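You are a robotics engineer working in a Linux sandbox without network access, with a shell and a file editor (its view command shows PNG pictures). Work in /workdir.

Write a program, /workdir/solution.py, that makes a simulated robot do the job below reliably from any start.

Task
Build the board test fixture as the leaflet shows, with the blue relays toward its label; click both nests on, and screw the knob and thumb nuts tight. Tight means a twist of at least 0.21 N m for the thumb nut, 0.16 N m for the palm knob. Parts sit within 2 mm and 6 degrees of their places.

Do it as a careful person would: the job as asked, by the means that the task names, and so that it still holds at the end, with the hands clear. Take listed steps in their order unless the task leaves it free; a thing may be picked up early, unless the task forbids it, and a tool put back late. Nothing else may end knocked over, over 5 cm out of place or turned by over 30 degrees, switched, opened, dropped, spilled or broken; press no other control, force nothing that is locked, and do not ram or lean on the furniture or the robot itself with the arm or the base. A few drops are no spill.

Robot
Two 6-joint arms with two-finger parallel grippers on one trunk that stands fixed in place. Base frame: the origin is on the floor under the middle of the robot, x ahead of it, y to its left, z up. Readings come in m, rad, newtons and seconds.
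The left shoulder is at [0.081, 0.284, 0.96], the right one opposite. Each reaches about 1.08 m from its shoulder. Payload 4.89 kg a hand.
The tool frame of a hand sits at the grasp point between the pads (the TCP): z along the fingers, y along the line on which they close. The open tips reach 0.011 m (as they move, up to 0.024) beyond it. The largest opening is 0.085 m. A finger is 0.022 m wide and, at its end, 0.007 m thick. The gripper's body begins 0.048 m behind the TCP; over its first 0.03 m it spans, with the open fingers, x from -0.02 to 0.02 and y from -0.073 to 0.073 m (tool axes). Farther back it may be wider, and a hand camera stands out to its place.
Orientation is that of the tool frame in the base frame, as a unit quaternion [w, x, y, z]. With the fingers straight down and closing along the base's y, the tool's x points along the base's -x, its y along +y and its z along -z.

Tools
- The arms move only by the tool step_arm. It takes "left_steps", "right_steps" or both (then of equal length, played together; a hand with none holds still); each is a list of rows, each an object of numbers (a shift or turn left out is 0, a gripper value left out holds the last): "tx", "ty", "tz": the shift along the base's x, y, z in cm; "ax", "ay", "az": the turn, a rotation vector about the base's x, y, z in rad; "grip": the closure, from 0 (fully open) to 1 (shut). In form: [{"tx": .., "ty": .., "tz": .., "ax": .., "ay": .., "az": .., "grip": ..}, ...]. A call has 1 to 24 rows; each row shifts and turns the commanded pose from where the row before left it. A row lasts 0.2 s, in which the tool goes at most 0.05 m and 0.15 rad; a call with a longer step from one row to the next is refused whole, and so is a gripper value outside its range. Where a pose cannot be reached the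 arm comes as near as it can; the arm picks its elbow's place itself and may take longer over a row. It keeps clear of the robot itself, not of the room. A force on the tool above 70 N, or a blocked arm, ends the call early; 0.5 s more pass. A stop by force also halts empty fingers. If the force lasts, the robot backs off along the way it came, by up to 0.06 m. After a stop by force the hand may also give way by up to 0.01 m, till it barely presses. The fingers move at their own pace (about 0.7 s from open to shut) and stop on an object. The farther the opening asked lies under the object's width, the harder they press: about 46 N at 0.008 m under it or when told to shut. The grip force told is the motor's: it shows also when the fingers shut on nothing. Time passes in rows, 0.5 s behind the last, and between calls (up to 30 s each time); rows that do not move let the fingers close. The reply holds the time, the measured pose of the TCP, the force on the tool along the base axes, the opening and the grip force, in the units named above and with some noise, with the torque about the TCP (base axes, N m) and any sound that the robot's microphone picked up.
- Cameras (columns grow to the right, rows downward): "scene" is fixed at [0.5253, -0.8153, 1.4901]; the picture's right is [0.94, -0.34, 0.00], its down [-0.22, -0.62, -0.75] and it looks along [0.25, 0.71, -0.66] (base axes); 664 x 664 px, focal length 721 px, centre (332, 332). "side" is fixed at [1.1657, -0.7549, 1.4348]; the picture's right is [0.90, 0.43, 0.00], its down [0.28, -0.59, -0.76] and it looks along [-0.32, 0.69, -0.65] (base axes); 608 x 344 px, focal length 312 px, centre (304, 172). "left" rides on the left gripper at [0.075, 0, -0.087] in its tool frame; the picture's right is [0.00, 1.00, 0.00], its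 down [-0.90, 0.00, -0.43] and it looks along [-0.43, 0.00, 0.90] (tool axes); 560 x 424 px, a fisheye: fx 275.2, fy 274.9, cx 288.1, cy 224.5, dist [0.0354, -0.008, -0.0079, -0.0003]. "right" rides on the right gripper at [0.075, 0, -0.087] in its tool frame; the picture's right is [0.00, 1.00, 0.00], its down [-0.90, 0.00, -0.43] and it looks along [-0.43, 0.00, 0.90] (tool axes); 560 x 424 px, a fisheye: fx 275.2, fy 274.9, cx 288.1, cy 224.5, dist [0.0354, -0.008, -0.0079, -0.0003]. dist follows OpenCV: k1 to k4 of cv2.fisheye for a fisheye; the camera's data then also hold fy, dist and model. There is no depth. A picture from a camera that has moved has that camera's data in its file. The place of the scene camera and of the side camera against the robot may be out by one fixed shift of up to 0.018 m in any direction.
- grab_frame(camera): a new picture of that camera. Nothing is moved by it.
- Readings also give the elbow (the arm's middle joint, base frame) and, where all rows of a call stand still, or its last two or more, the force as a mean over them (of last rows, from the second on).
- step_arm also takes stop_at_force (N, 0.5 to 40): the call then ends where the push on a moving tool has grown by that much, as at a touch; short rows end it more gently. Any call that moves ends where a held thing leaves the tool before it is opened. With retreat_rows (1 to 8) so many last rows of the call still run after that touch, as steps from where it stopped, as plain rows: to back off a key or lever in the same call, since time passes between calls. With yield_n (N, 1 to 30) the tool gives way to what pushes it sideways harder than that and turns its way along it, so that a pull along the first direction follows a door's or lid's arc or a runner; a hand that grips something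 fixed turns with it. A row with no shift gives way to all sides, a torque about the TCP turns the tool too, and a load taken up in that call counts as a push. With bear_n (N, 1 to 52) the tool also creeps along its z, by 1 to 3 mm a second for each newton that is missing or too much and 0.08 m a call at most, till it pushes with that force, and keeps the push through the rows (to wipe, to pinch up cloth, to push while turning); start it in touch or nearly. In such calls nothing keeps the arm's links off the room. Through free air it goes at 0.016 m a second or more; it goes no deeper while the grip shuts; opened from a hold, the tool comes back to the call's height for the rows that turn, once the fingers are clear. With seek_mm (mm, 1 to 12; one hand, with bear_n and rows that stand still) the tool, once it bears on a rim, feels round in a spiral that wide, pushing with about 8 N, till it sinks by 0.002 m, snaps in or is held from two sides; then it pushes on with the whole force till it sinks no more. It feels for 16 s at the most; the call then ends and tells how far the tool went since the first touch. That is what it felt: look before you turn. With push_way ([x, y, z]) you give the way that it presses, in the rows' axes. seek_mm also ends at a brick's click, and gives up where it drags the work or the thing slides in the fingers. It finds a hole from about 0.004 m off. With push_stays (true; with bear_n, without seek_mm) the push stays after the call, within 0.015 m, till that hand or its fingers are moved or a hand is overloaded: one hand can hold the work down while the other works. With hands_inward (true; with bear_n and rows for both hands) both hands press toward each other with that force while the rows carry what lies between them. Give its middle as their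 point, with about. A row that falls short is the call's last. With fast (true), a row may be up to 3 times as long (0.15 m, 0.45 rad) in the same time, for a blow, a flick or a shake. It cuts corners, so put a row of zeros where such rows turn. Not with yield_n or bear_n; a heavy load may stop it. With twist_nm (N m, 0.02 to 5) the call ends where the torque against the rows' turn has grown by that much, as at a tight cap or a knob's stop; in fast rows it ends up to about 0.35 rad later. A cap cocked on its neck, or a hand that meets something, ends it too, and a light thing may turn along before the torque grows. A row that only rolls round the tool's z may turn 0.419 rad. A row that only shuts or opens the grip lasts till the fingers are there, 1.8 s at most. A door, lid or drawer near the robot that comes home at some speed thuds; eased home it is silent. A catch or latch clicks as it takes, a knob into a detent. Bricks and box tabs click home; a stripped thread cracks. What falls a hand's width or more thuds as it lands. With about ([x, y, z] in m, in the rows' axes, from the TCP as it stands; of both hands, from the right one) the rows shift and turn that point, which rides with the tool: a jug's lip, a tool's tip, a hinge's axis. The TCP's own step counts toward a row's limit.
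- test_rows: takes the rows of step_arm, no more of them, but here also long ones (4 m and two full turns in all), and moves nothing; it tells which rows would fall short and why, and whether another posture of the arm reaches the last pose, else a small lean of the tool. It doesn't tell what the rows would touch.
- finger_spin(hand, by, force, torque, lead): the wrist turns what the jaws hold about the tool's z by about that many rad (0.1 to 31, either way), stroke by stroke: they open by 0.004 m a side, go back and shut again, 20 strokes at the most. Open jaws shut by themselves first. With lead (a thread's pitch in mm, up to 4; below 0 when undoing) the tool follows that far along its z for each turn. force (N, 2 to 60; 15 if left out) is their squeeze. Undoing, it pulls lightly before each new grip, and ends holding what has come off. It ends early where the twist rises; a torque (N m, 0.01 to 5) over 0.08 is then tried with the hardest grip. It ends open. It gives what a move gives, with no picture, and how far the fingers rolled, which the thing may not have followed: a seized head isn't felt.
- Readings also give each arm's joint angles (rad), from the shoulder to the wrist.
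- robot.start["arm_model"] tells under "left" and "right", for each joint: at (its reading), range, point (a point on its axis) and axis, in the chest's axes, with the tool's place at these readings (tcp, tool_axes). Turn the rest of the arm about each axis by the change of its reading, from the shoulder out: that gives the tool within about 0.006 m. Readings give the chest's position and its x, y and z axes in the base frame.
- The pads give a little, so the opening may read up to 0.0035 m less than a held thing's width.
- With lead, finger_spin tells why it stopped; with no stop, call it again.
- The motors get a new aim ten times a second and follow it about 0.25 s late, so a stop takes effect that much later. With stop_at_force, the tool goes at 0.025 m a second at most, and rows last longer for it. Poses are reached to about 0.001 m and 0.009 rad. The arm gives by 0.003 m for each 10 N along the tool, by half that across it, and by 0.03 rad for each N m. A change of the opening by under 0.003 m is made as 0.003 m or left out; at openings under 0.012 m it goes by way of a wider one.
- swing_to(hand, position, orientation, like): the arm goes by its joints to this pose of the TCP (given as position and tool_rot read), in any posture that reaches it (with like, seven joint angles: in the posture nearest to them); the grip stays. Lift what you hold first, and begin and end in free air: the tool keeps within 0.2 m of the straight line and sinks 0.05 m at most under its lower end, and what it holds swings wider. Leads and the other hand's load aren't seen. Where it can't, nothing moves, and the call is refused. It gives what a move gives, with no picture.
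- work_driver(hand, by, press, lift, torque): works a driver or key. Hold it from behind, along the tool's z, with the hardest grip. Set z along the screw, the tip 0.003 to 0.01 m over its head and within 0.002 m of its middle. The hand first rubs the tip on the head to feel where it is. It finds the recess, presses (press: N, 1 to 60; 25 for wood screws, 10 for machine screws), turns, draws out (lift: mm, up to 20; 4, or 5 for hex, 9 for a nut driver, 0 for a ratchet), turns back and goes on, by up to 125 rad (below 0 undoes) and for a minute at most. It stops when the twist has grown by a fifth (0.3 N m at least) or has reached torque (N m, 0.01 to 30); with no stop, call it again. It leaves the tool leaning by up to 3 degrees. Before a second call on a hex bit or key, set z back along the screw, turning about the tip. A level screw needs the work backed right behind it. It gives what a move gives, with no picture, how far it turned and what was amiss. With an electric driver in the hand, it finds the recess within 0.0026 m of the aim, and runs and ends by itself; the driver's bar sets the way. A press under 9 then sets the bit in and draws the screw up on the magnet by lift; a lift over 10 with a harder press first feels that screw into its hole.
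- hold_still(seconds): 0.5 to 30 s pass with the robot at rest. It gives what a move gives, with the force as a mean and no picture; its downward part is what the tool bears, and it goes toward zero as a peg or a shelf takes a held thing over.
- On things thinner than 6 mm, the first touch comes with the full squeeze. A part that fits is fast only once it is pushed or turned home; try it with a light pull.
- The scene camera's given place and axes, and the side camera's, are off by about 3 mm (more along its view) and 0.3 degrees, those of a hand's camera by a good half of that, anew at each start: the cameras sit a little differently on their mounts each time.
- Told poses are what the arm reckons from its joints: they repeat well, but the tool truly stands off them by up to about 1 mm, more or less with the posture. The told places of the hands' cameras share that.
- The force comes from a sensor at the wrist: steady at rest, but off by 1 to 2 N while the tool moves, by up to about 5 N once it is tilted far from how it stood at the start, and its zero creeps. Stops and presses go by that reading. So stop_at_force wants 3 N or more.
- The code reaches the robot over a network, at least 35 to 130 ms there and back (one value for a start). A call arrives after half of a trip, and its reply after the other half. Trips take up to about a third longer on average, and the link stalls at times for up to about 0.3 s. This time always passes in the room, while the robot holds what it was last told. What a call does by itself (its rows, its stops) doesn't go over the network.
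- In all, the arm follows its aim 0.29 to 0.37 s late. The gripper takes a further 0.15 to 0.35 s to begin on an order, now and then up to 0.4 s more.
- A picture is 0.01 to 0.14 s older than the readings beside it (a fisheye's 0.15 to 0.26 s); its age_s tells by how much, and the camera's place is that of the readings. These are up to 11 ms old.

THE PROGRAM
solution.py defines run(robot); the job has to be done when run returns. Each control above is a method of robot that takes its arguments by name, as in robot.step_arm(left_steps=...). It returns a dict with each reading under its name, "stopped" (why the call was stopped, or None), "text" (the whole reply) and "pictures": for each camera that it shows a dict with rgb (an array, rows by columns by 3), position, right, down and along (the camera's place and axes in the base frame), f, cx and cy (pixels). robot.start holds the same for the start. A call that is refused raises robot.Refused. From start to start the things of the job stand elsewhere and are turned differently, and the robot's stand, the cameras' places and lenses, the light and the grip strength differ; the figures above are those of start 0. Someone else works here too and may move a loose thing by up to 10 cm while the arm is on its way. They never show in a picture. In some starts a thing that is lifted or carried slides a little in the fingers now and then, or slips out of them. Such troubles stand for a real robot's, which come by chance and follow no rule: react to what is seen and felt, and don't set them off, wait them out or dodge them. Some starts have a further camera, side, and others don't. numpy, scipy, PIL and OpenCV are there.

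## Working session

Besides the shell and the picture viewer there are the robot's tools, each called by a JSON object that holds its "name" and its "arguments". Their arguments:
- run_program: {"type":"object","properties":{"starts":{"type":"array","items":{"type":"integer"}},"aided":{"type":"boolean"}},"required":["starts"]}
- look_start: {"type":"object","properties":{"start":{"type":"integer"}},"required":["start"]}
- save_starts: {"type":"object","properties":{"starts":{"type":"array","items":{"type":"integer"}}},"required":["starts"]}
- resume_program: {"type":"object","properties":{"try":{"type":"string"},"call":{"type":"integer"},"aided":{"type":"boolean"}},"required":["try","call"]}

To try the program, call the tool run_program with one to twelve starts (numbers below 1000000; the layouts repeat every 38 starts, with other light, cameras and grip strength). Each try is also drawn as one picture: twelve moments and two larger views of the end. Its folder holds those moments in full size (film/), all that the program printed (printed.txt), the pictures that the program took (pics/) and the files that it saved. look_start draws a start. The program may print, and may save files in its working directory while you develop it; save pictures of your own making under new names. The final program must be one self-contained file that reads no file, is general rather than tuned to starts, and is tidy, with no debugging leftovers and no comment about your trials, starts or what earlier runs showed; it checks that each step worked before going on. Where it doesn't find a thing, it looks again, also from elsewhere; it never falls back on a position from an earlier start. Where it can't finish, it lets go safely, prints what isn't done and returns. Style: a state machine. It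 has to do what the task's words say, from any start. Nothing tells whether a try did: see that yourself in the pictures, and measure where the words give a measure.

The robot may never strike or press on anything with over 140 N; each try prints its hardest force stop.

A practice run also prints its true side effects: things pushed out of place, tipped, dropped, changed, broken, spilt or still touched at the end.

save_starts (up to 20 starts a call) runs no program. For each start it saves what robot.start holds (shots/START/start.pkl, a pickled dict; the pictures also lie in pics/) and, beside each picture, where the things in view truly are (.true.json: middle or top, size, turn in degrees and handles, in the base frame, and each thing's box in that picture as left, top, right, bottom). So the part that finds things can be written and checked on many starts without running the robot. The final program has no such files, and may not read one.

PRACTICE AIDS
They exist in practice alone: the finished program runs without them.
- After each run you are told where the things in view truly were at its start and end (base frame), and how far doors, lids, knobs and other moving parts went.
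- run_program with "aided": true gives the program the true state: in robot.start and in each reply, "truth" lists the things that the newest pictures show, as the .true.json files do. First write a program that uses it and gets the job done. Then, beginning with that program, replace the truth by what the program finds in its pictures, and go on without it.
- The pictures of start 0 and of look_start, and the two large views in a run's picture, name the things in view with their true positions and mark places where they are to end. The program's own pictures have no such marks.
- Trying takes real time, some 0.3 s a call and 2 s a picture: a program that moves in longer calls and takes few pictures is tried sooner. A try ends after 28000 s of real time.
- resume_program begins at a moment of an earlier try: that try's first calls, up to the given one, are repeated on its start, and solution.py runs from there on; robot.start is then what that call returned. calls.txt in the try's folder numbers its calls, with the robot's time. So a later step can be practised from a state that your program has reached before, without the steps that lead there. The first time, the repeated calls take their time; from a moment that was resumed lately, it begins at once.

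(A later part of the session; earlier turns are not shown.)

```bash
cd /workdir; wc -l src/*.py dev/*.py; cat runs/017_start44/log.txt; echo ------; cat runs/017_start46/log.txt
```

```text
   234 src/a_geometry.py
    40 src/b1_hand.py
    39 src/b2_parts.py
    82 src/b3_kinds.py
   266 src/c_view.py
   280 src/d_world.py
   143 src/e_arms.py
    87 src/f_space.py
   188 src/g_plan.py
   440 src/h_job.py
    11 dev/calls.py
    12 dev/camq.py
    25 dev/ex.py
    60 dev/exp.py
    27 dev/gt.py
    60 dev/harness.py
    53 dev/lib.py
    13 dev/m.py
    30 dev/meas.py
    25 dev/meas1.py
    36 dev/meas2.py
    34 dev/meas3.py
    22 dev/meas4.py
    14 dev/mont.py
    25 dev/pl.py
    30 dev/reach.py
    22 dev/rec.py
    14 dev/stats.py
    24 dev/sv.py
  2336 total
[28] survey > choose ([], 21, array([ 0.89, -0.03]))
[32] study > grasp relay board [503.9, -216.1, 749.0] up1.00 s0.86 r c0.5 lean0/0 g6/6 cpu23 t66
[42]   hold [-0.0, -0.1, 0.5, -0.2, 1.5, -0.4] 0.79
[42]   base [0.0, 0.7, -0.1, 0.0, -0.0, -0.1] [0.72 0.89]
[45]   hold [-0.1, -0.0, 0.1, -0.2, 0.1, 0.1] 0.78
[45]   base [0.3, 0.2, -0.3, 0.0, 0.0, 0.0] [0.74 0.81]
[47]   lower True [0.1, -0.1, 0.2, 0.2, -0.2, 0.1]
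[47] insert > release h0.2 clicks0
[56] study > grasp pillar [587.7, 359.8, 762.0] up1.00 s0.79 l c0.3 lean0/1 g6/6 cpu27 t115
[66]   hold [-0.3, -0.3, 0.3, -0.1, -0.9, -0.3] 0.79
[66]   base [0.3, -0.4, -0.0, -0.1, -0.1, -0.1] [0.82 0.89]
[70]   hold [-0.0, -0.0, 0.2, 0.1, 0.1, -0.2] 0.75
[70]   base [-0.1, 0.2, 0.0, 0.0, -0.0, -0.0] [0.82 0.86]
[72]   lower True [-0.3, -0.7, 1.0, -0.1, -0.0, 0.0]
[72] insert > release h1.0 clicks0
[82] study > grasp pillar [581.1, 71.3, 759.9] up1.00 s0.81 r c0.0 lean0/0 g6/6 cpu32 t166
[92]   hold [-0.1, 0.1, 0.2, -0.0, 0.6, 0.1] 0.79
[92]   base [-0.2, 0.3, 0.2, -0.0, 0.0, -0.0] [0.69 0.88]
[96]   hold [0.0, -0.1, 0.1, 0.0, 0.5, -0.1] 0.66
[96]   base [0.0, -0.0, 0.0, 0.0, -0.0, 0.1] [0.69 0.88]
[98]   lower True [0.7, 0.4, -0.9, -0.1, -0.2, -0.3]
[98] insert > release h-0.9 clicks0
[108] study > grasp pillar [822.2, 287.4, 760.4] up1.00 s0.83 l c0.4 lean0/0 g6/6 cpu36 t213
[118]   hold [-0.5, 0.0, -0.1, -0.0, -0.3, 0.0] 0.7
[118]   base [-0.4, -1.0, -0.3, -0.1, 0.1, 0.0] [0.75 0.87]
[121]   hold [-0.3, 0.0, -0.0, -0.0, 0.1, 0.0] 0.58
[121]   base [0.3, 0.1, 0.1, -0.1, 0.0, -0.0] [0.73 0.87]
[123]   lower True [0.2, -0.2, 0.8, 0.0, -0.1, 0.1]
[123] insert > release h0.8 clicks0
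[132] study > grasp pillar [807.8, 242.7, 760.0] up1.00 s0.78 l c1.3 lean10/10 g6/6 cpu40 t254
[142]   hold [-0.3, 0.1, 0.0, -0.0, -0.0, 0.2] 0.77
[142]   base [-0.1, 1.2, 0.6, 0.2, -0.1, 0.1] [0.72 0.92]
[146]   hold [0.2, -0.1, -0.0, 0.0, -0.0, 0.1] 0.69
[146]   base [0.1, -0.0, -0.3, 0.1, -0.1, 0.0] [0.7 0.9]
[148]   lower True [0.2, -0.2, -0.7, 0.0, -0.0, 0.3]
[148] insert > release h-0.7 clicks0
[158] study > grasp probe plate [719.6, -354.7, 764.0] up1.00 s0.74 r c0.2 lean0/0 g6/6 cpu45 t304
[168]   hold [0.2, -0.1, 0.3, 0.1, -0.2, 0.0] 0.93
[168]   base [0.4, 0.7, 0.4, -0.1, 0.1, -0.3] [0.67 0.87]
[172]   hold [0.0, 0.0, -0.0, 0.0, 0.0, -0.0] 0.93
[172]   base [-0.1, -0.0, 0.1, -0.0, 0.0, 0.0] [0.56 0.71]
[174]   lower True [0.3, -0.1, -0.4, -0.1, 0.1, 0.0]
[174] insert > release h-0.4 clicks0
[184] study > grasp probe block [628.8, 424.2, 749.0] up1.00 s0.88 l c2.0 lean5/5 g6/6 cpu49 t352
[194]   hold [-0.8, -0.0, 0.4, 0.0, -0.5, -0.0] 0.82
[194]   base [0.5, -0.2, -0.1, -0.0, 0.1, -0.1] [0.86 0.86]
[197]   hold [-0.2, -0.0, 0.3, -0.0, -0.2, 0.1] 0.84
[197]   base [0.0, 0.0, -0.1, 0.0, 0.0, 0.1] [0.82 0.84]
[199]   lower True [0.1, 0.0, -0.8, -0.1, -0.2, -0.2]
[199] insert > release h-0.8 clicks0
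[207] study > grasp probe block [552.2, 407.1, 749.2] up1.00 s0.90 l c2.8 lean16/16 g6/6 cpu52 t391
[216] carry SETBACK the probe block slipped out stopped in row 8 (left hand): the held thing left the tool; the commanded pose is now the 
[217] recover > choose 
[222] search > choose 
[226] study > grasp probe block [632.7, 290.9, 750.3] up0.00 s0.68 r c11.9 lean45/45 g4/6 cpu55 t423
[234] grasp SETBACK the fingers missed the probe block 
[235] recover > choose 
[240] study > make_room probe block [635.3, 293.7, 749.4] up-1.00 s0.84  cpu59 t455
[240] make_room SETBACK no way to grip the probe block 
[241] recover > choose 
[247] study > grasp probe block [634.8, 292.1, 750.4] up-0.02 s0.67 r c15.0 lean45/46 g3/6 cpu61 t471
[255] grasp SETBACK the fingers missed the probe block 
[256] recover > choose 
[261] study > make_room probe block [638.0, 295.7, 748.8] up-1.00 s0.82  cpu64 t503
[261] make_room SETBACK no way to grip the probe block 
[262] recover > choose 
[268] study > make_room probe block [637.3, 293.5, 750.0] up-0.01 s0.68  cpu67 t519
[268] make_room SETBACK no way to grip the probe block 
[269] recover > choose 
[273] study > make_room probe block [637.8, 294.5, 749.3] up-1.00 s0.81  cpu70 t527
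[273] make_room SETBACK no way to grip the probe block 
[274] recover > choose 
[278] study > make_room probe block [638.1, 294.7, 748.9] up-1.00 s0.79  cpu73 t534
[278] make_room SETBACK no way to grip the probe block 
[279] recover > choose 
[283] study > make_room probe block [638.0, 294.6, 749.2] up-1.00 s0.80  cpu75 t542
[283] make_room SETBACK no way to grip the probe block 
[284] recover > choose 
[288] study > make_room probe block [638.0, 294.5, 749.5] up-1.00 s0.79  cpu78 t549
[288] make_room SETBACK no way to grip the probe block 
[289] recover > choose 
[293] study > make_room probe block [638.1, 294.6, 748.9] up-1.00 s0.82  cpu81 t556
[293] make_room SETBACK no way to grip the probe block 
[294] recover > choose 
[298] study > make_room probe block [638.0, 294.4, 749.4] up-1.00 s0.80  cpu84 t564
[298] make_room SETBACK no way to grip the probe block 
[299] recover > choose 
[303] study > grasp probe block [637.3, 293.5, 750.0] up0.01 s0.69 r c25.4 lean47/44 g4/6 cpu86 t572
[311] grasp SETBACK the fingers missed the probe block 
[312] recover > choose 
[317] study > make_room probe block [638.2, 293.3, 749.1] up-1.00 s0.81  cpu89 t604
[317] make_room SETBACK no way to grip the probe block 
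[318] recover > choose 
[320] withdraw > None 
------
[28] survey > choose ([], 21, array([ 0.93, -0.02]))
[32] study > grasp relay board [580.5, -110.3, 748.3] up1.00 s0.93 r c0.5 lean0/0 g6/6 cpu27 t71
[42]   hold [-0.2, -0.1, 0.1, 0.1, -0.1, 0.0] 0.84
[42]   base [-0.6, 1.1, 0.3, 0.1, -0.0, 0.0] [0.74 0.95]
[45]   hold [0.1, -0.0, -0.2, 0.0, -0.1, 0.2] 0.82
[45]   base [-0.0, -0.3, 0.1, 0.1, 0.0, 0.1] [0.74 0.92]
[47]   lower True [0.4, 0.3, 0.0, 0.0, -0.2, 0.1]
[47] insert > release h0.0 clicks0
[56] study > grasp pillar [865.1, 303.4, 761.0] up1.00 s0.84 l c0.0 lean0/0 g6/6 cpu31 t120
[66]   hold [-0.3, -0.1, -0.1, -0.1, -0.1, -0.0] 0.7
[66]   base [1.0, -0.8, 0.4, -0.2, -0.1, -0.1] [0.8 0.8]
[70]   hold [-0.1, -0.0, -0.1, 0.0, -0.2, -0.0] 0.69
[70]   base [0.0, 0.1, 0.3, -0.0, -0.1, 0.0] [0.82 0.82]
[72]   lower True [0.6, 0.0, 0.6, 0.1, 0.2, 0.0]
[72] insert > release h0.6 clicks0
[81]   RECHECK (np.float64(0.82), [0.3, 0.2, 0.7, 0.2, -0.1, 30.0])
[86] study > grasp pillar [846.1, 79.1, 760.4] up1.00 s0.86 l c0.0 lean0/0 g6/6 cpu38 t170
[96]   hold [0.2, 0.1, -0.1, 0.1, -0.3, -0.0] 0.71
[96]   base [0.1, -0.3, 0.2, 0.1, 0.0, -0.1] [0.76 0.87]
[100]   hold [-1.1, 0.0, -0.1, 0.0, -0.0, 0.0] 0.12
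[100]   base [0.1, 0.2, 0.2, -0.1, -0.1, -0.0] [0.73 0.86]
[102]   lower True [0.3, 0.2, 6.9, 0.1, 0.0, -0.0]
[103]   SEEK 14 [1.0, 0.0, -0.4, -0.2, -0.6, -0.0] None
[104]   lower True [1.0, 0.0, -0.4, -0.2, -0.6, -0.0]
[104] insert > release h-0.4 clicks0
[113]   RECHECK (np.float64(0.77), [-0.1, 0.0, 0.4, -0.5, -0.4, 28.8])
[118] study > choose pillar [875.3, 84.9, 759.9] up1.00 s0.86  cpu44 t225
[122] study > grasp pillar [768.1, 454.8, 760.9] up1.00 s0.89 l c1.3 lean5/5 g6/6 cpu46 t230
[132]   hold [-0.6, -0.0, -0.1, -0.1, -0.3, -0.0] 0.73
[132]   base [-0.3, 1.1, -0.1, 0.1, 0.1, -0.1] [0.77 0.77]
[135]   hold [-0.4, 0.0, 0.0, -0.0, -0.5, -0.0] 0.71
[135]   base [0.1, -0.3, 0.4, 0.1, -0.0, 0.0] [0.7  0.79]
[137]   lower True [0.3, -0.8, -0.0, 0.1, 0.2, 0.0]
[137] insert > release h-0.0 clicks0
[147] search > choose 
[153] study > choose pillar [872.7, 83.9, 760.1] up1.00 s0.84  cpu51 t294
[158] search > choose 
[163] study > choose pillar [875.4, 85.4, 756.7] up1.00 s0.85  cpu54 t322
[171] search > choose 
[175] study > choose pillar [873.6, 85.3, 760.0] up1.00 s0.81  cpu57 t350
[181] search > choose 
[185] study > choose pillar [874.8, 84.5, 760.4] up1.00 s0.83  cpu60 t375
[209] search > choose 
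[213] study > choose pillar [874.4, 85.2, 760.4] up1.00 s0.91  cpu67 t429
[227] search > choose 
[231] study > choose pillar [875.0, 85.0, 760.3] up1.00 s0.88  cpu72 t456
[235] search > choose 
[239] study > choose pillar [875.5, 84.8, 759.9] up1.00 s0.87  cpu74 t468
[248] search > choose 
[253] study > choose pillar [872.4, 84.1, 760.4] up1.00 s0.86  cpu79 t500
[258] search > choose 
[263] study > choose pillar [873.8, 85.7, 759.8] up1.00 s0.89  cpu81 t528
[294] search SETBACK nothing found 
[295] recover > choose 
[300] search > choose 
[304] study > choose pillar [873.6, 85.7, 765.5] up1.00 s0.62  cpu92 t596
[310] search > choose 
[315] study > choose pillar [873.5, 85.9, 759.6] up1.00 s0.68  cpu95 t624
[316] withdraw > None 
```

```bash
cd /workdir; cat src/h_job.py
```

```text
# ---------------------------------------------------------------- the job

# Where the hands first look for the leaflet: x, y and heading of the left hand, then of the right.
LOOKOUTS = (((0.5, 0.28, 0), (0.55, -0.5, -0.3)), ((0.66, 0.17, -0.3), (0.7, -0.2, 0)),
            ((0.6, 0.25, 0.4), (0.62, -0.38, -0.7)), ((0.5, 0.1, 0), (0.45, -0.3, -0.2)))
CLOSE_UPS = ((0.025, 0.04, 0.085), (0.025, -0.04, 0.085))
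MOST_SETBACKS = 14
THREAD_PITCH = 1.25 * MM
SNUG, TWIST_RESERVE = 0.12, 0.15


class Setback(Exception):
    """A step did not work as planned."""


class Job:
    """A state machine: each state does one step, checks it, and returns the next state."""

    def __init__(self, robot):
        self.arms, self.world = Arms(robot), World()
        self.hand = self.kind = self.part = self.plan = None
        self.holding = self.finished = False
        self.views, self.shunned, self.unsearched, self.setbacks = [], [], [], 0

    def run(self):
        state = self.find_bench
        while state:
            try:
                state = state()
            except (Setback, self.arms.robot.Refused) as trouble:
                print(f"{state.__name__}: {trouble}")
                self.setbacks += 1
                state = self.recover if self.setbacks < MOST_SETBACKS + 3 else None
        missing = [kind.name for kind in STEPS for _ in self.world.free_seats(kind)]
        print("The fixture is built." if self.finished else "Not done: " + ", ".join([*missing, "tightening the nuts"]))

    # ------------------------------------------------------------ states: finding

    def find_bench(self):
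        for lookout in LOOKOUTS:
            self.arms.play({hand: self.arms.path(hand, [tool_pose((x, y, 1.06), heading) @ turn(-0.4 * Y)] * 3)
                            for hand, (x, y, heading) in zip(HANDS, lookout)})
            self.views += [self.arms.look(hand) for hand in HANDS]
            if len(self.views) > 2:
                self.world.leaflet = find_leaflet(self.views)
                if match(LEAFLET, self.world.leaflet, self.views) > 0.38:
                    return self.survey
        return None

    def survey(self):
        world = self.world
        for spot in self.bench_spots(5, 2):
            self.views += self.peek(spot, (0.02, 0, 0.21))
        views = [self.arms.develop(view.hand, view.picture, view.tool, view.width) for view in self.views]
        world.leaflet = fit(LEAFLET, world.leaflet, views, LEVEL, 15 * MM)
        world.scenery = [(LEAFLET, world.leaflet), *find_cartons(views, world.leaflet)]
        world.update(views, KINDS.values())
        return self.choose

    def choose(self):
        kind = next((kind for kind in STEPS if self.world.free_seats(kind)), None)
        if kind is not self.kind:
            self.kind, self.part, self.shunned, self.unsearched, self.setbacks = kind, None, [], [], 0
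        if self.setbacks >= MOST_SETBACKS:
            return self.withdraw
        if not self.world.base or kind and not self.world.all(kind):
            return self.search
        if not kind:
            return self.tighten
        self.part = max(self.world.all(kind), key=lambda part: min(part.score, CERTAIN) - 0.1 * self.failures(part))
        return self.study

    def search(self):
        """Looks round where the missing thing last was, then over all the bench, then again from lower down."""
        if not self.unsearched:
            last = self.part.middle if self.part else self.bench_spots(1, 1)[0]
            wide = sorted(self.bench_spots(5, 2), key=lambda spot: np.linalg.norm(spot - last))
            self.unsearched = [*((last, (0.03, side, 0.16)) for side in (0.07, -0.07)), (last, (0.1, 0, 0.14)),
                               *((spot, (0.05, 0.03, 0.19)) for spot in wide),
                               *((spot, (0.03, 0, 0.11)) for spot in self.bench_spots(9, 4))]
        views = []
        while self.unsearched:
            views = views[-2:] + self.peek(*self.unsearched.pop(0))
            self.world.update(views, [self.kind] * (not self.holding))
            if self.world.base and (self.holding or not self.kind or self.world.all(self.kind)):
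                return self.carry if self.holding else self.choose
        self.setbacks += MOST_SETBACKS // 2
        raise Setback("nothing found")

    def study(self):
        """Looks closely at the chosen part and its neighbours, and plans how to move it."""
        world, spot = self.world, self.part.middle
        draft = plan_move(world, self.part, self.shunned)
        world.things.remove(self.part)
        part = self.inspect(spot, [draft.hand] if draft else HANDS)
        if not part:
            self.setbacks += 0.5
            return self.choose
        self.part, seat = part, world.seat_under(part)
        if seat is not None:
            return self.fasten(seat)
        self.plan = plan_move(world, part, self.shunned) or plan_move(world, part, self.shunned, to_seat=False)
        return self.grasp if self.plan else self.make_room

    def make_room(self):
        """Takes the nearest part out of the way of one that cannot be gripped."""
        hemmed = self.part
        self.shunned.append(shift(hemmed.middle))
        for other in sorted(self.world.things, key=lambda thing: np.linalg.norm(thing.middle - hemmed.middle)):
            if other is not hemmed and other.kind.grips and np.linalg.norm(other.middle - hemmed.middle) < 0.07:
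                self.part, self.plan = other, plan_move(self.world, other, self.shunned, to_seat=False)
                if self.plan and self.failures(hemmed) > 1:
                    return self.grasp
        raise Setback(f"no way to grip the {hemmed.kind.name}")

    # ------------------------------------------------------------ states: moving a part

    def grasp(self):
        plan, part, arms = self.plan, self.part, self.arms
        shape, others = part.kind.shape, self.world.bodies(part)
        self.shunned.append(plan.pick)
        arms.jaws(plan.hand, plan.opening)
        self.travel(plan.hand, raised(plan.pick, 0.035))
        views, own = [*self.views, self.look()], part.pose[:3, :3]
        spin = 0.01 if part.kind.symmetry == ROUND else 3
        pose = fit(shape, part.pose, views, leeway((2, 2, 1), (0.3, 0.3, spin), own), 3 * MM, others)
        pose = fit(shape, pose, views[-1:], leeway((0.4, 0.4, 0.05), (0.01, 0.01, 0.01)), 2 * MM, others)
        if match(shape, pose, views[-1:], others) < 0.4 * part.score:
            raise Setback(f"the {part.kind.name} has moved")
        pick = pose @ inverse(part.pose) @ plan.pick
        self.go(raised(pick, 0.03), pick, stride=0.01, stop_at_force=6)
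        self.expect_at(pick, 2.5 * MM)
        arms.jaws(plan.hand, plan.grip.width - 10 * MM)
        if abs(arms.width(plan.hand) - plan.grip.width) > 3.5 * MM:
            raise Setback(f"the fingers missed the {part.kind.name}")
        plan.hold = shift((inverse(arms.tool(plan.hand)) @ pick)[:3, 3] * (1, 0, 1)) @ plan.hold
        self.world.things.remove(part)
        self.holding = True
        if self.go(raised(arms.aim[plan.hand], 0.03), stride=0.01, stop_at_force=12):
            self.holding = False
            raise Setback(f"the {part.kind.name} is stuck")
        return self.carry if plan.goal.seat is not None else self.set_down

    def carry(self):
        """Brings the part beside its seat, to see the fixture as it now stands, and then over it."""
        world, kind = self.world, self.kind
        if not world.base:
            return self.search
        if not self.aim_at(seat_goals(world, kind)):
            return self.set_down
        hover = self.over_goal((kind.lead_in + 15) * MM)
        inward = np.sign(hover[:3, 1] @ (ARM_AXIS[self.hand] - hover[:3, 3])) or 1
        self.cross(self.hand, hover @ shift(Y * inward * (0.7 * kind.shape.radius + 0.015)))
        self.views = [self.look()]
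        if not self.track_base(self.views, 7 * MM):
            return self.search
        self.travel(self.hand, self.over_goal((kind.lead_in + 5) * MM))
        self.views.append(self.look())
        return self.insert if self.track_base(self.views, 2.5 * MM) else self.search

    def insert(self):
        kind = self.kind
        self.go(self.over_goal((kind.lead_in + 2) * MM))
        for _ in range(3):
            if not self.lower(self.height_over_goal() - kind.rest * MM, 5 if kind.twist else 8):
                raise Setback(f"the {kind.name} met no seat")
            fingers_down = min(place_lifts(Space(self.world), self.plan, self.plan.goal))
            if self.height_over_goal() < max(kind.rest * MM, fingers_down) + 2.2 * MM:
                return self.push_home if kind.clicks else self.release
            self.arms.bear(self.hand, 14, seek_mm=3.5)
            self.expect_held()
        raise Setback(f"the {kind.name} does not go in")

    def push_home(self):
        for force in (18, 28, 36):
            if not self.has_clicked():
                self.arms.bear(self.hand, force)
        return self.release

    def release(self):
        self.let_go()
        return self.fasten(self.plan.goal.seat)

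    def set_down(self):
        """Stands the held part on a free place of the bench."""
        part, near = self.part, self.plan.goal.pose[:3, 3]
        self.cross(self.hand, self.arms.aim[self.hand])
        self.look()
        if not self.aim_at(bench_goals(self.world, Space(self.world), part.kind, near, on_side=True)):
            raise Setback(f"no place for the {part.kind.name}")
        self.travel(self.hand, self.over_goal(10 * MM))
        self.lower(10 * MM, 4)
        self.let_go()
        part.pose = self.plan.goal.pose
        self.world.things.append(part)
        self.setbacks += 0.5
        return self.choose

    # ------------------------------------------------------------ states: fastening

    def fasten(self, seat):
        """Chooses the state that follows once a part stands on a seat."""
        self.seat = seat
        if self.kind.clicks and not self.has_clicked():
            return self.press_on
        return self.screw if self.kind.twist else self.check

    def press_on(self):
        """Presses a nest's rim down with the finger tips until it clicks."""
        part = replace(self.part, pose=self.world.base.pose @ self.seat)
        plan = plan_move(self.world, part, [])
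        if not plan:
            raise Setback("no way to press on the nest")
        self.arms.jaws(plan.hand, plan.grip.width - 11 * MM)
        self.travel(plan.hand, raised(plan.pick, 0.025))
        self.lower(0.015, 8)
        for force in (25, 40, 52):
            self.arms.bear(self.hand, force)
            if self.has_clicked():
                self.rise()
                return self.check
        raise Setback("the nest does not click")

    def screw(self):
        """Runs a knob or nut down until it is snug, so that both nuts bear before either is tightened."""
        self.turn_until(self.kind, self.seat, SNUG if len(self.kind.places) > 1 else self.kind.twist + TWIST_RESERVE)
        return self.check

    def check(self):
        """Looks whether the part sits in its place."""
        world, kind, view = self.world, self.kind, self.look()
        place = world.base.pose @ self.seat
        seen = fit(kind.shape, place, [view], leeway((0.5, 0.5, 3), (1, 1, 5)), 3 * MM, world.bodies(self.part))
        world.things = [thing for thing in world.things if thing is not self.part]
        self.part.pose = place
        if match(kind.shape, seen, [view], world.bodies()) < PLAUSIBLE or np.linalg.norm(gap(place, seen)[:3]) > 1.6 * MM:
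            found = self.inspect(self.part.middle, [self.hand])
            in_place = match(kind.shape, world.base.pose @ self.seat, self.views, world.bodies(found))
            if in_place < 0.3 or found and found.score > in_place + 0.1 and world.seat_under(found) is None:
                raise Setback(f"the {kind.name} is not in its place")
            world.things = [thing for thing in world.things if thing is not found]
        world.add_to_fixture(kind, self.seat)
        self.part, self.unsearched = None, []
        return self.choose

    def tighten(self):
        """Tightens the nuts by turns until neither gives any more, and tries the knob again."""
        threaded = [(kind, seat) for kind, seat in self.world.fitted if kind.twist]
        for _ in range(4):
            turned = [self.turn_until(kind, seat, kind.twist + TWIST_RESERVE) for kind, seat in threaded]
            if max(turned) < 0.4:
                self.finished = True
                return self.withdraw
        raise Setback("the nuts do not stay tight")

    # ------------------------------------------------------------ states: troubles and the end

    def recover(self):
        """Backs the hand off upward, with the part if it still has it."""
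        if self.hand and not self.holding and self.arms.reading[self.hand + "_grasp_force"] > 5:
            self.arms.jaws(self.hand, self.arms.width(self.hand) + 8 * MM)
        if self.hand:
            self.cross(self.hand, raised(self.arms.aim[self.hand], 0.02))
        if not self.holding:
            return self.choose
        return self.carry if int(self.setbacks) % 3 and self.part.kind is self.kind else self.set_down

    def withdraw(self):
        self.cross(self.hand, PARKED[self.hand])
        return None

    # ------------------------------------------------------------ moves

    def go(self, *goals, **options):
        stopped = self.arms.move(self.hand, *goals, **options)
        self.expect_held()
        return stopped

    def expect_held(self):
        """Notices a lost part and notes where to look for it."""
        slipped = "left the tool" in (self.arms.reading["stopped"] or "")
        if self.holding and (slipped or self.arms.width(self.hand) < self.plan.grip.width - 5 * MM):
            self.holding, self.unsearched = False, []
            self.part.pose = shift([*self.arms.tool(self.hand)[:2, 3], BENCH])
            self.shunned.pop()
            raise Setback(f"the {self.part.kind.name} slipped out")

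    def expect_at(self, tool, tolerance=6 * MM):
        off = gap(tool, self.arms.tool(self.hand))
        if np.linalg.norm(off[:3]) > tolerance or np.linalg.norm(off[3:]) > 3 * DEG:
            raise Setback(f"the {self.hand} hand was held up")

    def cross(self, hand, goal):
        """Takes a hand over everything to above a pose, with the other hand out of its way."""
        if hand != self.hand and goal is not PARKED[hand]:
            self.cross(OTHER[hand], PARKED[OTHER[hand]])
        self.hand = hand
        bodies = [(hand_shape(round(self.arms.width(hand), 2)), frame()), *self.load()]
        outline = np.vstack([apply(pose, cloud(shape, 0.02)) for shape, pose in bodies])
        route = Space(self.world).route(hand, self.arms.aim[hand], goal, outline)
        for leg in route[:1], route[1:]:
            if np.abs(gap(self.arms.aim[hand], leg[-1])).max() > 2 * MM:
                self.go(*leg)
                self.expect_at(leg[-1])

    def travel(self, hand, goal):
        self.cross(hand, goal)
        if np.abs(gap(self.arms.aim[hand], goal)[:3]).max() > MM:
            self.go(goal, stride=0.02, stop_at_force=8)
            self.expect_at(goal)

    def lower(self, distance, force):
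        """Goes straight down, a little farther than needed, and tells whether the tool met something."""
        return self.go(raised(self.arms.aim[self.hand], -distance - 9 * MM), stride=3 * MM, stop_at_force=force)

    def rise(self):
        self.go(within_reach(self.hand, raised(self.arms.aim[self.hand], 0.03)), stride=0.01)

    def let_go(self):
        self.arms.jaws(self.hand, self.plan.release)
        self.holding = False
        self.rise()

    def aim_at(self, goals):
        """Chooses among goals for the part as it now lies in the hand."""
        plan = cheapest(Space(self.world), self.part.kind, [replace(self.plan, cost=0)], goals, in_hand=True)
        self.plan = plan or self.plan
        return plan

    def over_goal(self, height):
        goal = self.plan.goal
        if goal.seat is not None:
            goal.pose = self.world.base.pose @ goal.seat
        return raised(goal.pose, height) @ inverse(self.plan.hold)

    def height_over_goal(self):
        return self.arms.tool(self.hand)[2, 3] - self.over_goal(0)[2, 3]

    def has_clicked(self):
        return self.arms.clicks > sum(kind.clicks for kind, _ in self.world.fitted)

    def turn_until(self, kind, seat, twist):
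        """Turns a knob or nut stroke by stroke until it bears a twist; tells how far it went."""
        arms, width = self.arms, kind.grips[0].width
        base = self.world.base.pose
        hand, stroke = plan_stroke(self.world, kind, seat)
        arms.jaws(hand, width + 9 * MM)
        self.travel(hand, raised(stroke[0], 0.03))
        if not self.track_base([self.look()], 3 * MM):
            raise Setback("the fixture has moved")
        stroke, turned = self.world.base.pose @ inverse(base) @ stroke, 0
        self.go(raised(stroke[0], 0.025), stroke[0], stride=0.01, stop_at_force=6)
        while turned < 2 * np.pi * 11:
            self.expect_at(stroke[0], 2.5 * MM)
            idle = arms.torque(hand)[2]
            arms.jaws(hand, width - 10 * MM)
            if abs(arms.width(hand) - width) > 3.5 * MM:
                raise Setback(f"the fingers missed the {kind.name}")
            angle, tight = self.twist_along(stroke, idle, twist, gently=not turned)
            turned += angle
            arms.jaws(hand, width + 9 * MM)
            if tight:
                self.rise()
                return turned
            arms.play({hand: list(stroke[::-1])})
        raise Setback(f"the {kind.name} does not tighten")

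    def twist_along(self, stroke, idle, twist, gently):
        """One stroke, in small steps wherever the thread resists; tells the angle and whether it got tight."""
        arms, hand, fine = self.arms, self.hand, [stroke[0]]
        for a, b in zip(stroke, stroke[1:]):
            fine += [nudged(a, gap(a, b) * share) for share in (0.25, 0.5, 0.75, 1)]
        at, patience = 0, 3 * gently
        while at < len(fine) - 1:
            if patience:
                at += 1
                arms.play({hand: [fine[at]] * 3})
                felt = arms.torque(hand)[2] - idle
                if felt >= twist:
                    return at * STROKE_STEP / 4, True
                patience = 4 if felt > 0.07 else patience - 1
            elif arms.play({hand: fine[at::4] + fine[-1:]}, twist_nm=0.1):
                reached = np.argmin([np.linalg.norm(gap(arms.tool(hand), pose)) for pose in fine])
                at, patience = min(reached, len(fine) - 2), 5
            else:
                at = len(fine) - 1
        return at * STROKE_STEP / 4, False

    # ------------------------------------------------------------ looks

    def load(self):
        return [(self.part.kind.shape, self.plan.hold)] if self.holding else []

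    def look(self):
        """Takes a picture, and sees in it how a held part lies in the fingers."""
        view = self.arms.look(self.hand, self.load())
        if self.holding:
            self.plan.hold = seen_in_hand(self.part.kind, self.plan.hold, view, self.world.bodies())
        return view

    def peek(self, target, offset, hands=HANDS):
        """A list with the view of a target, or an empty one if no hand gets a view of it."""
        found = Space(self.world).viewpoint([self.hand] if self.holding else hands, target, offset)
        if not found:
            return []
        if not self.holding and self.arms.width(found[0]) < OPEN - MM:
            self.cross(found[0], self.arms.aim[found[0]])
            self.arms.jaws(found[0], OPEN)
        self.cross(*found)
        return [self.look()]

    def inspect(self, spot, hands):
        """Takes close-ups of a spot and returns the part of the current kind that is there, if any."""
        self.views = [view for offset in CLOSE_UPS for view in self.peek(spot, offset, hands)]
        self.world.update(self.views, [self.kind], spot)
        near = [part for part in self.world.all(self.kind) if np.linalg.norm(part.middle - spot) < 0.025]
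        return min(near, key=lambda part: np.linalg.norm(part.middle - spot), default=None)

    def track_base(self, views, search):
        """Refits the fixture; forgets it if it is no longer there."""
        base = self.world.base
        shape, others = base.kind.shape, self.world.bodies(base)
        base.pose = fit(shape, aligned(base.pose, Z, Z), views, leeway((5, 5, 1), (0.2, 0.2, 2)), search, others)
        if match(shape, base.pose, views, others) < 0.4:
            self.world.things.remove(base)
        return self.world.base

    def bench_spots(self, columns, rows):
        """Points that cover the bench, in a zigzag from left to right."""
        across, back = (np.arange(columns) + 0.5) / columns * 1.1 - 0.55, (np.arange(rows) + 0.5) / rows * 0.48 - 0.46
        return [apply(self.world.leaflet, np.array([x, y, 0])) for k, x in enumerate(across) for y in back[::(-1) ** k]]

    def failures(self, part):
        return sum(np.linalg.norm((pick[:3, 3] - part.middle)[:2]) < 0.015 for pick in self.shunned)


def run(robot):
    Job(robot).run()
```

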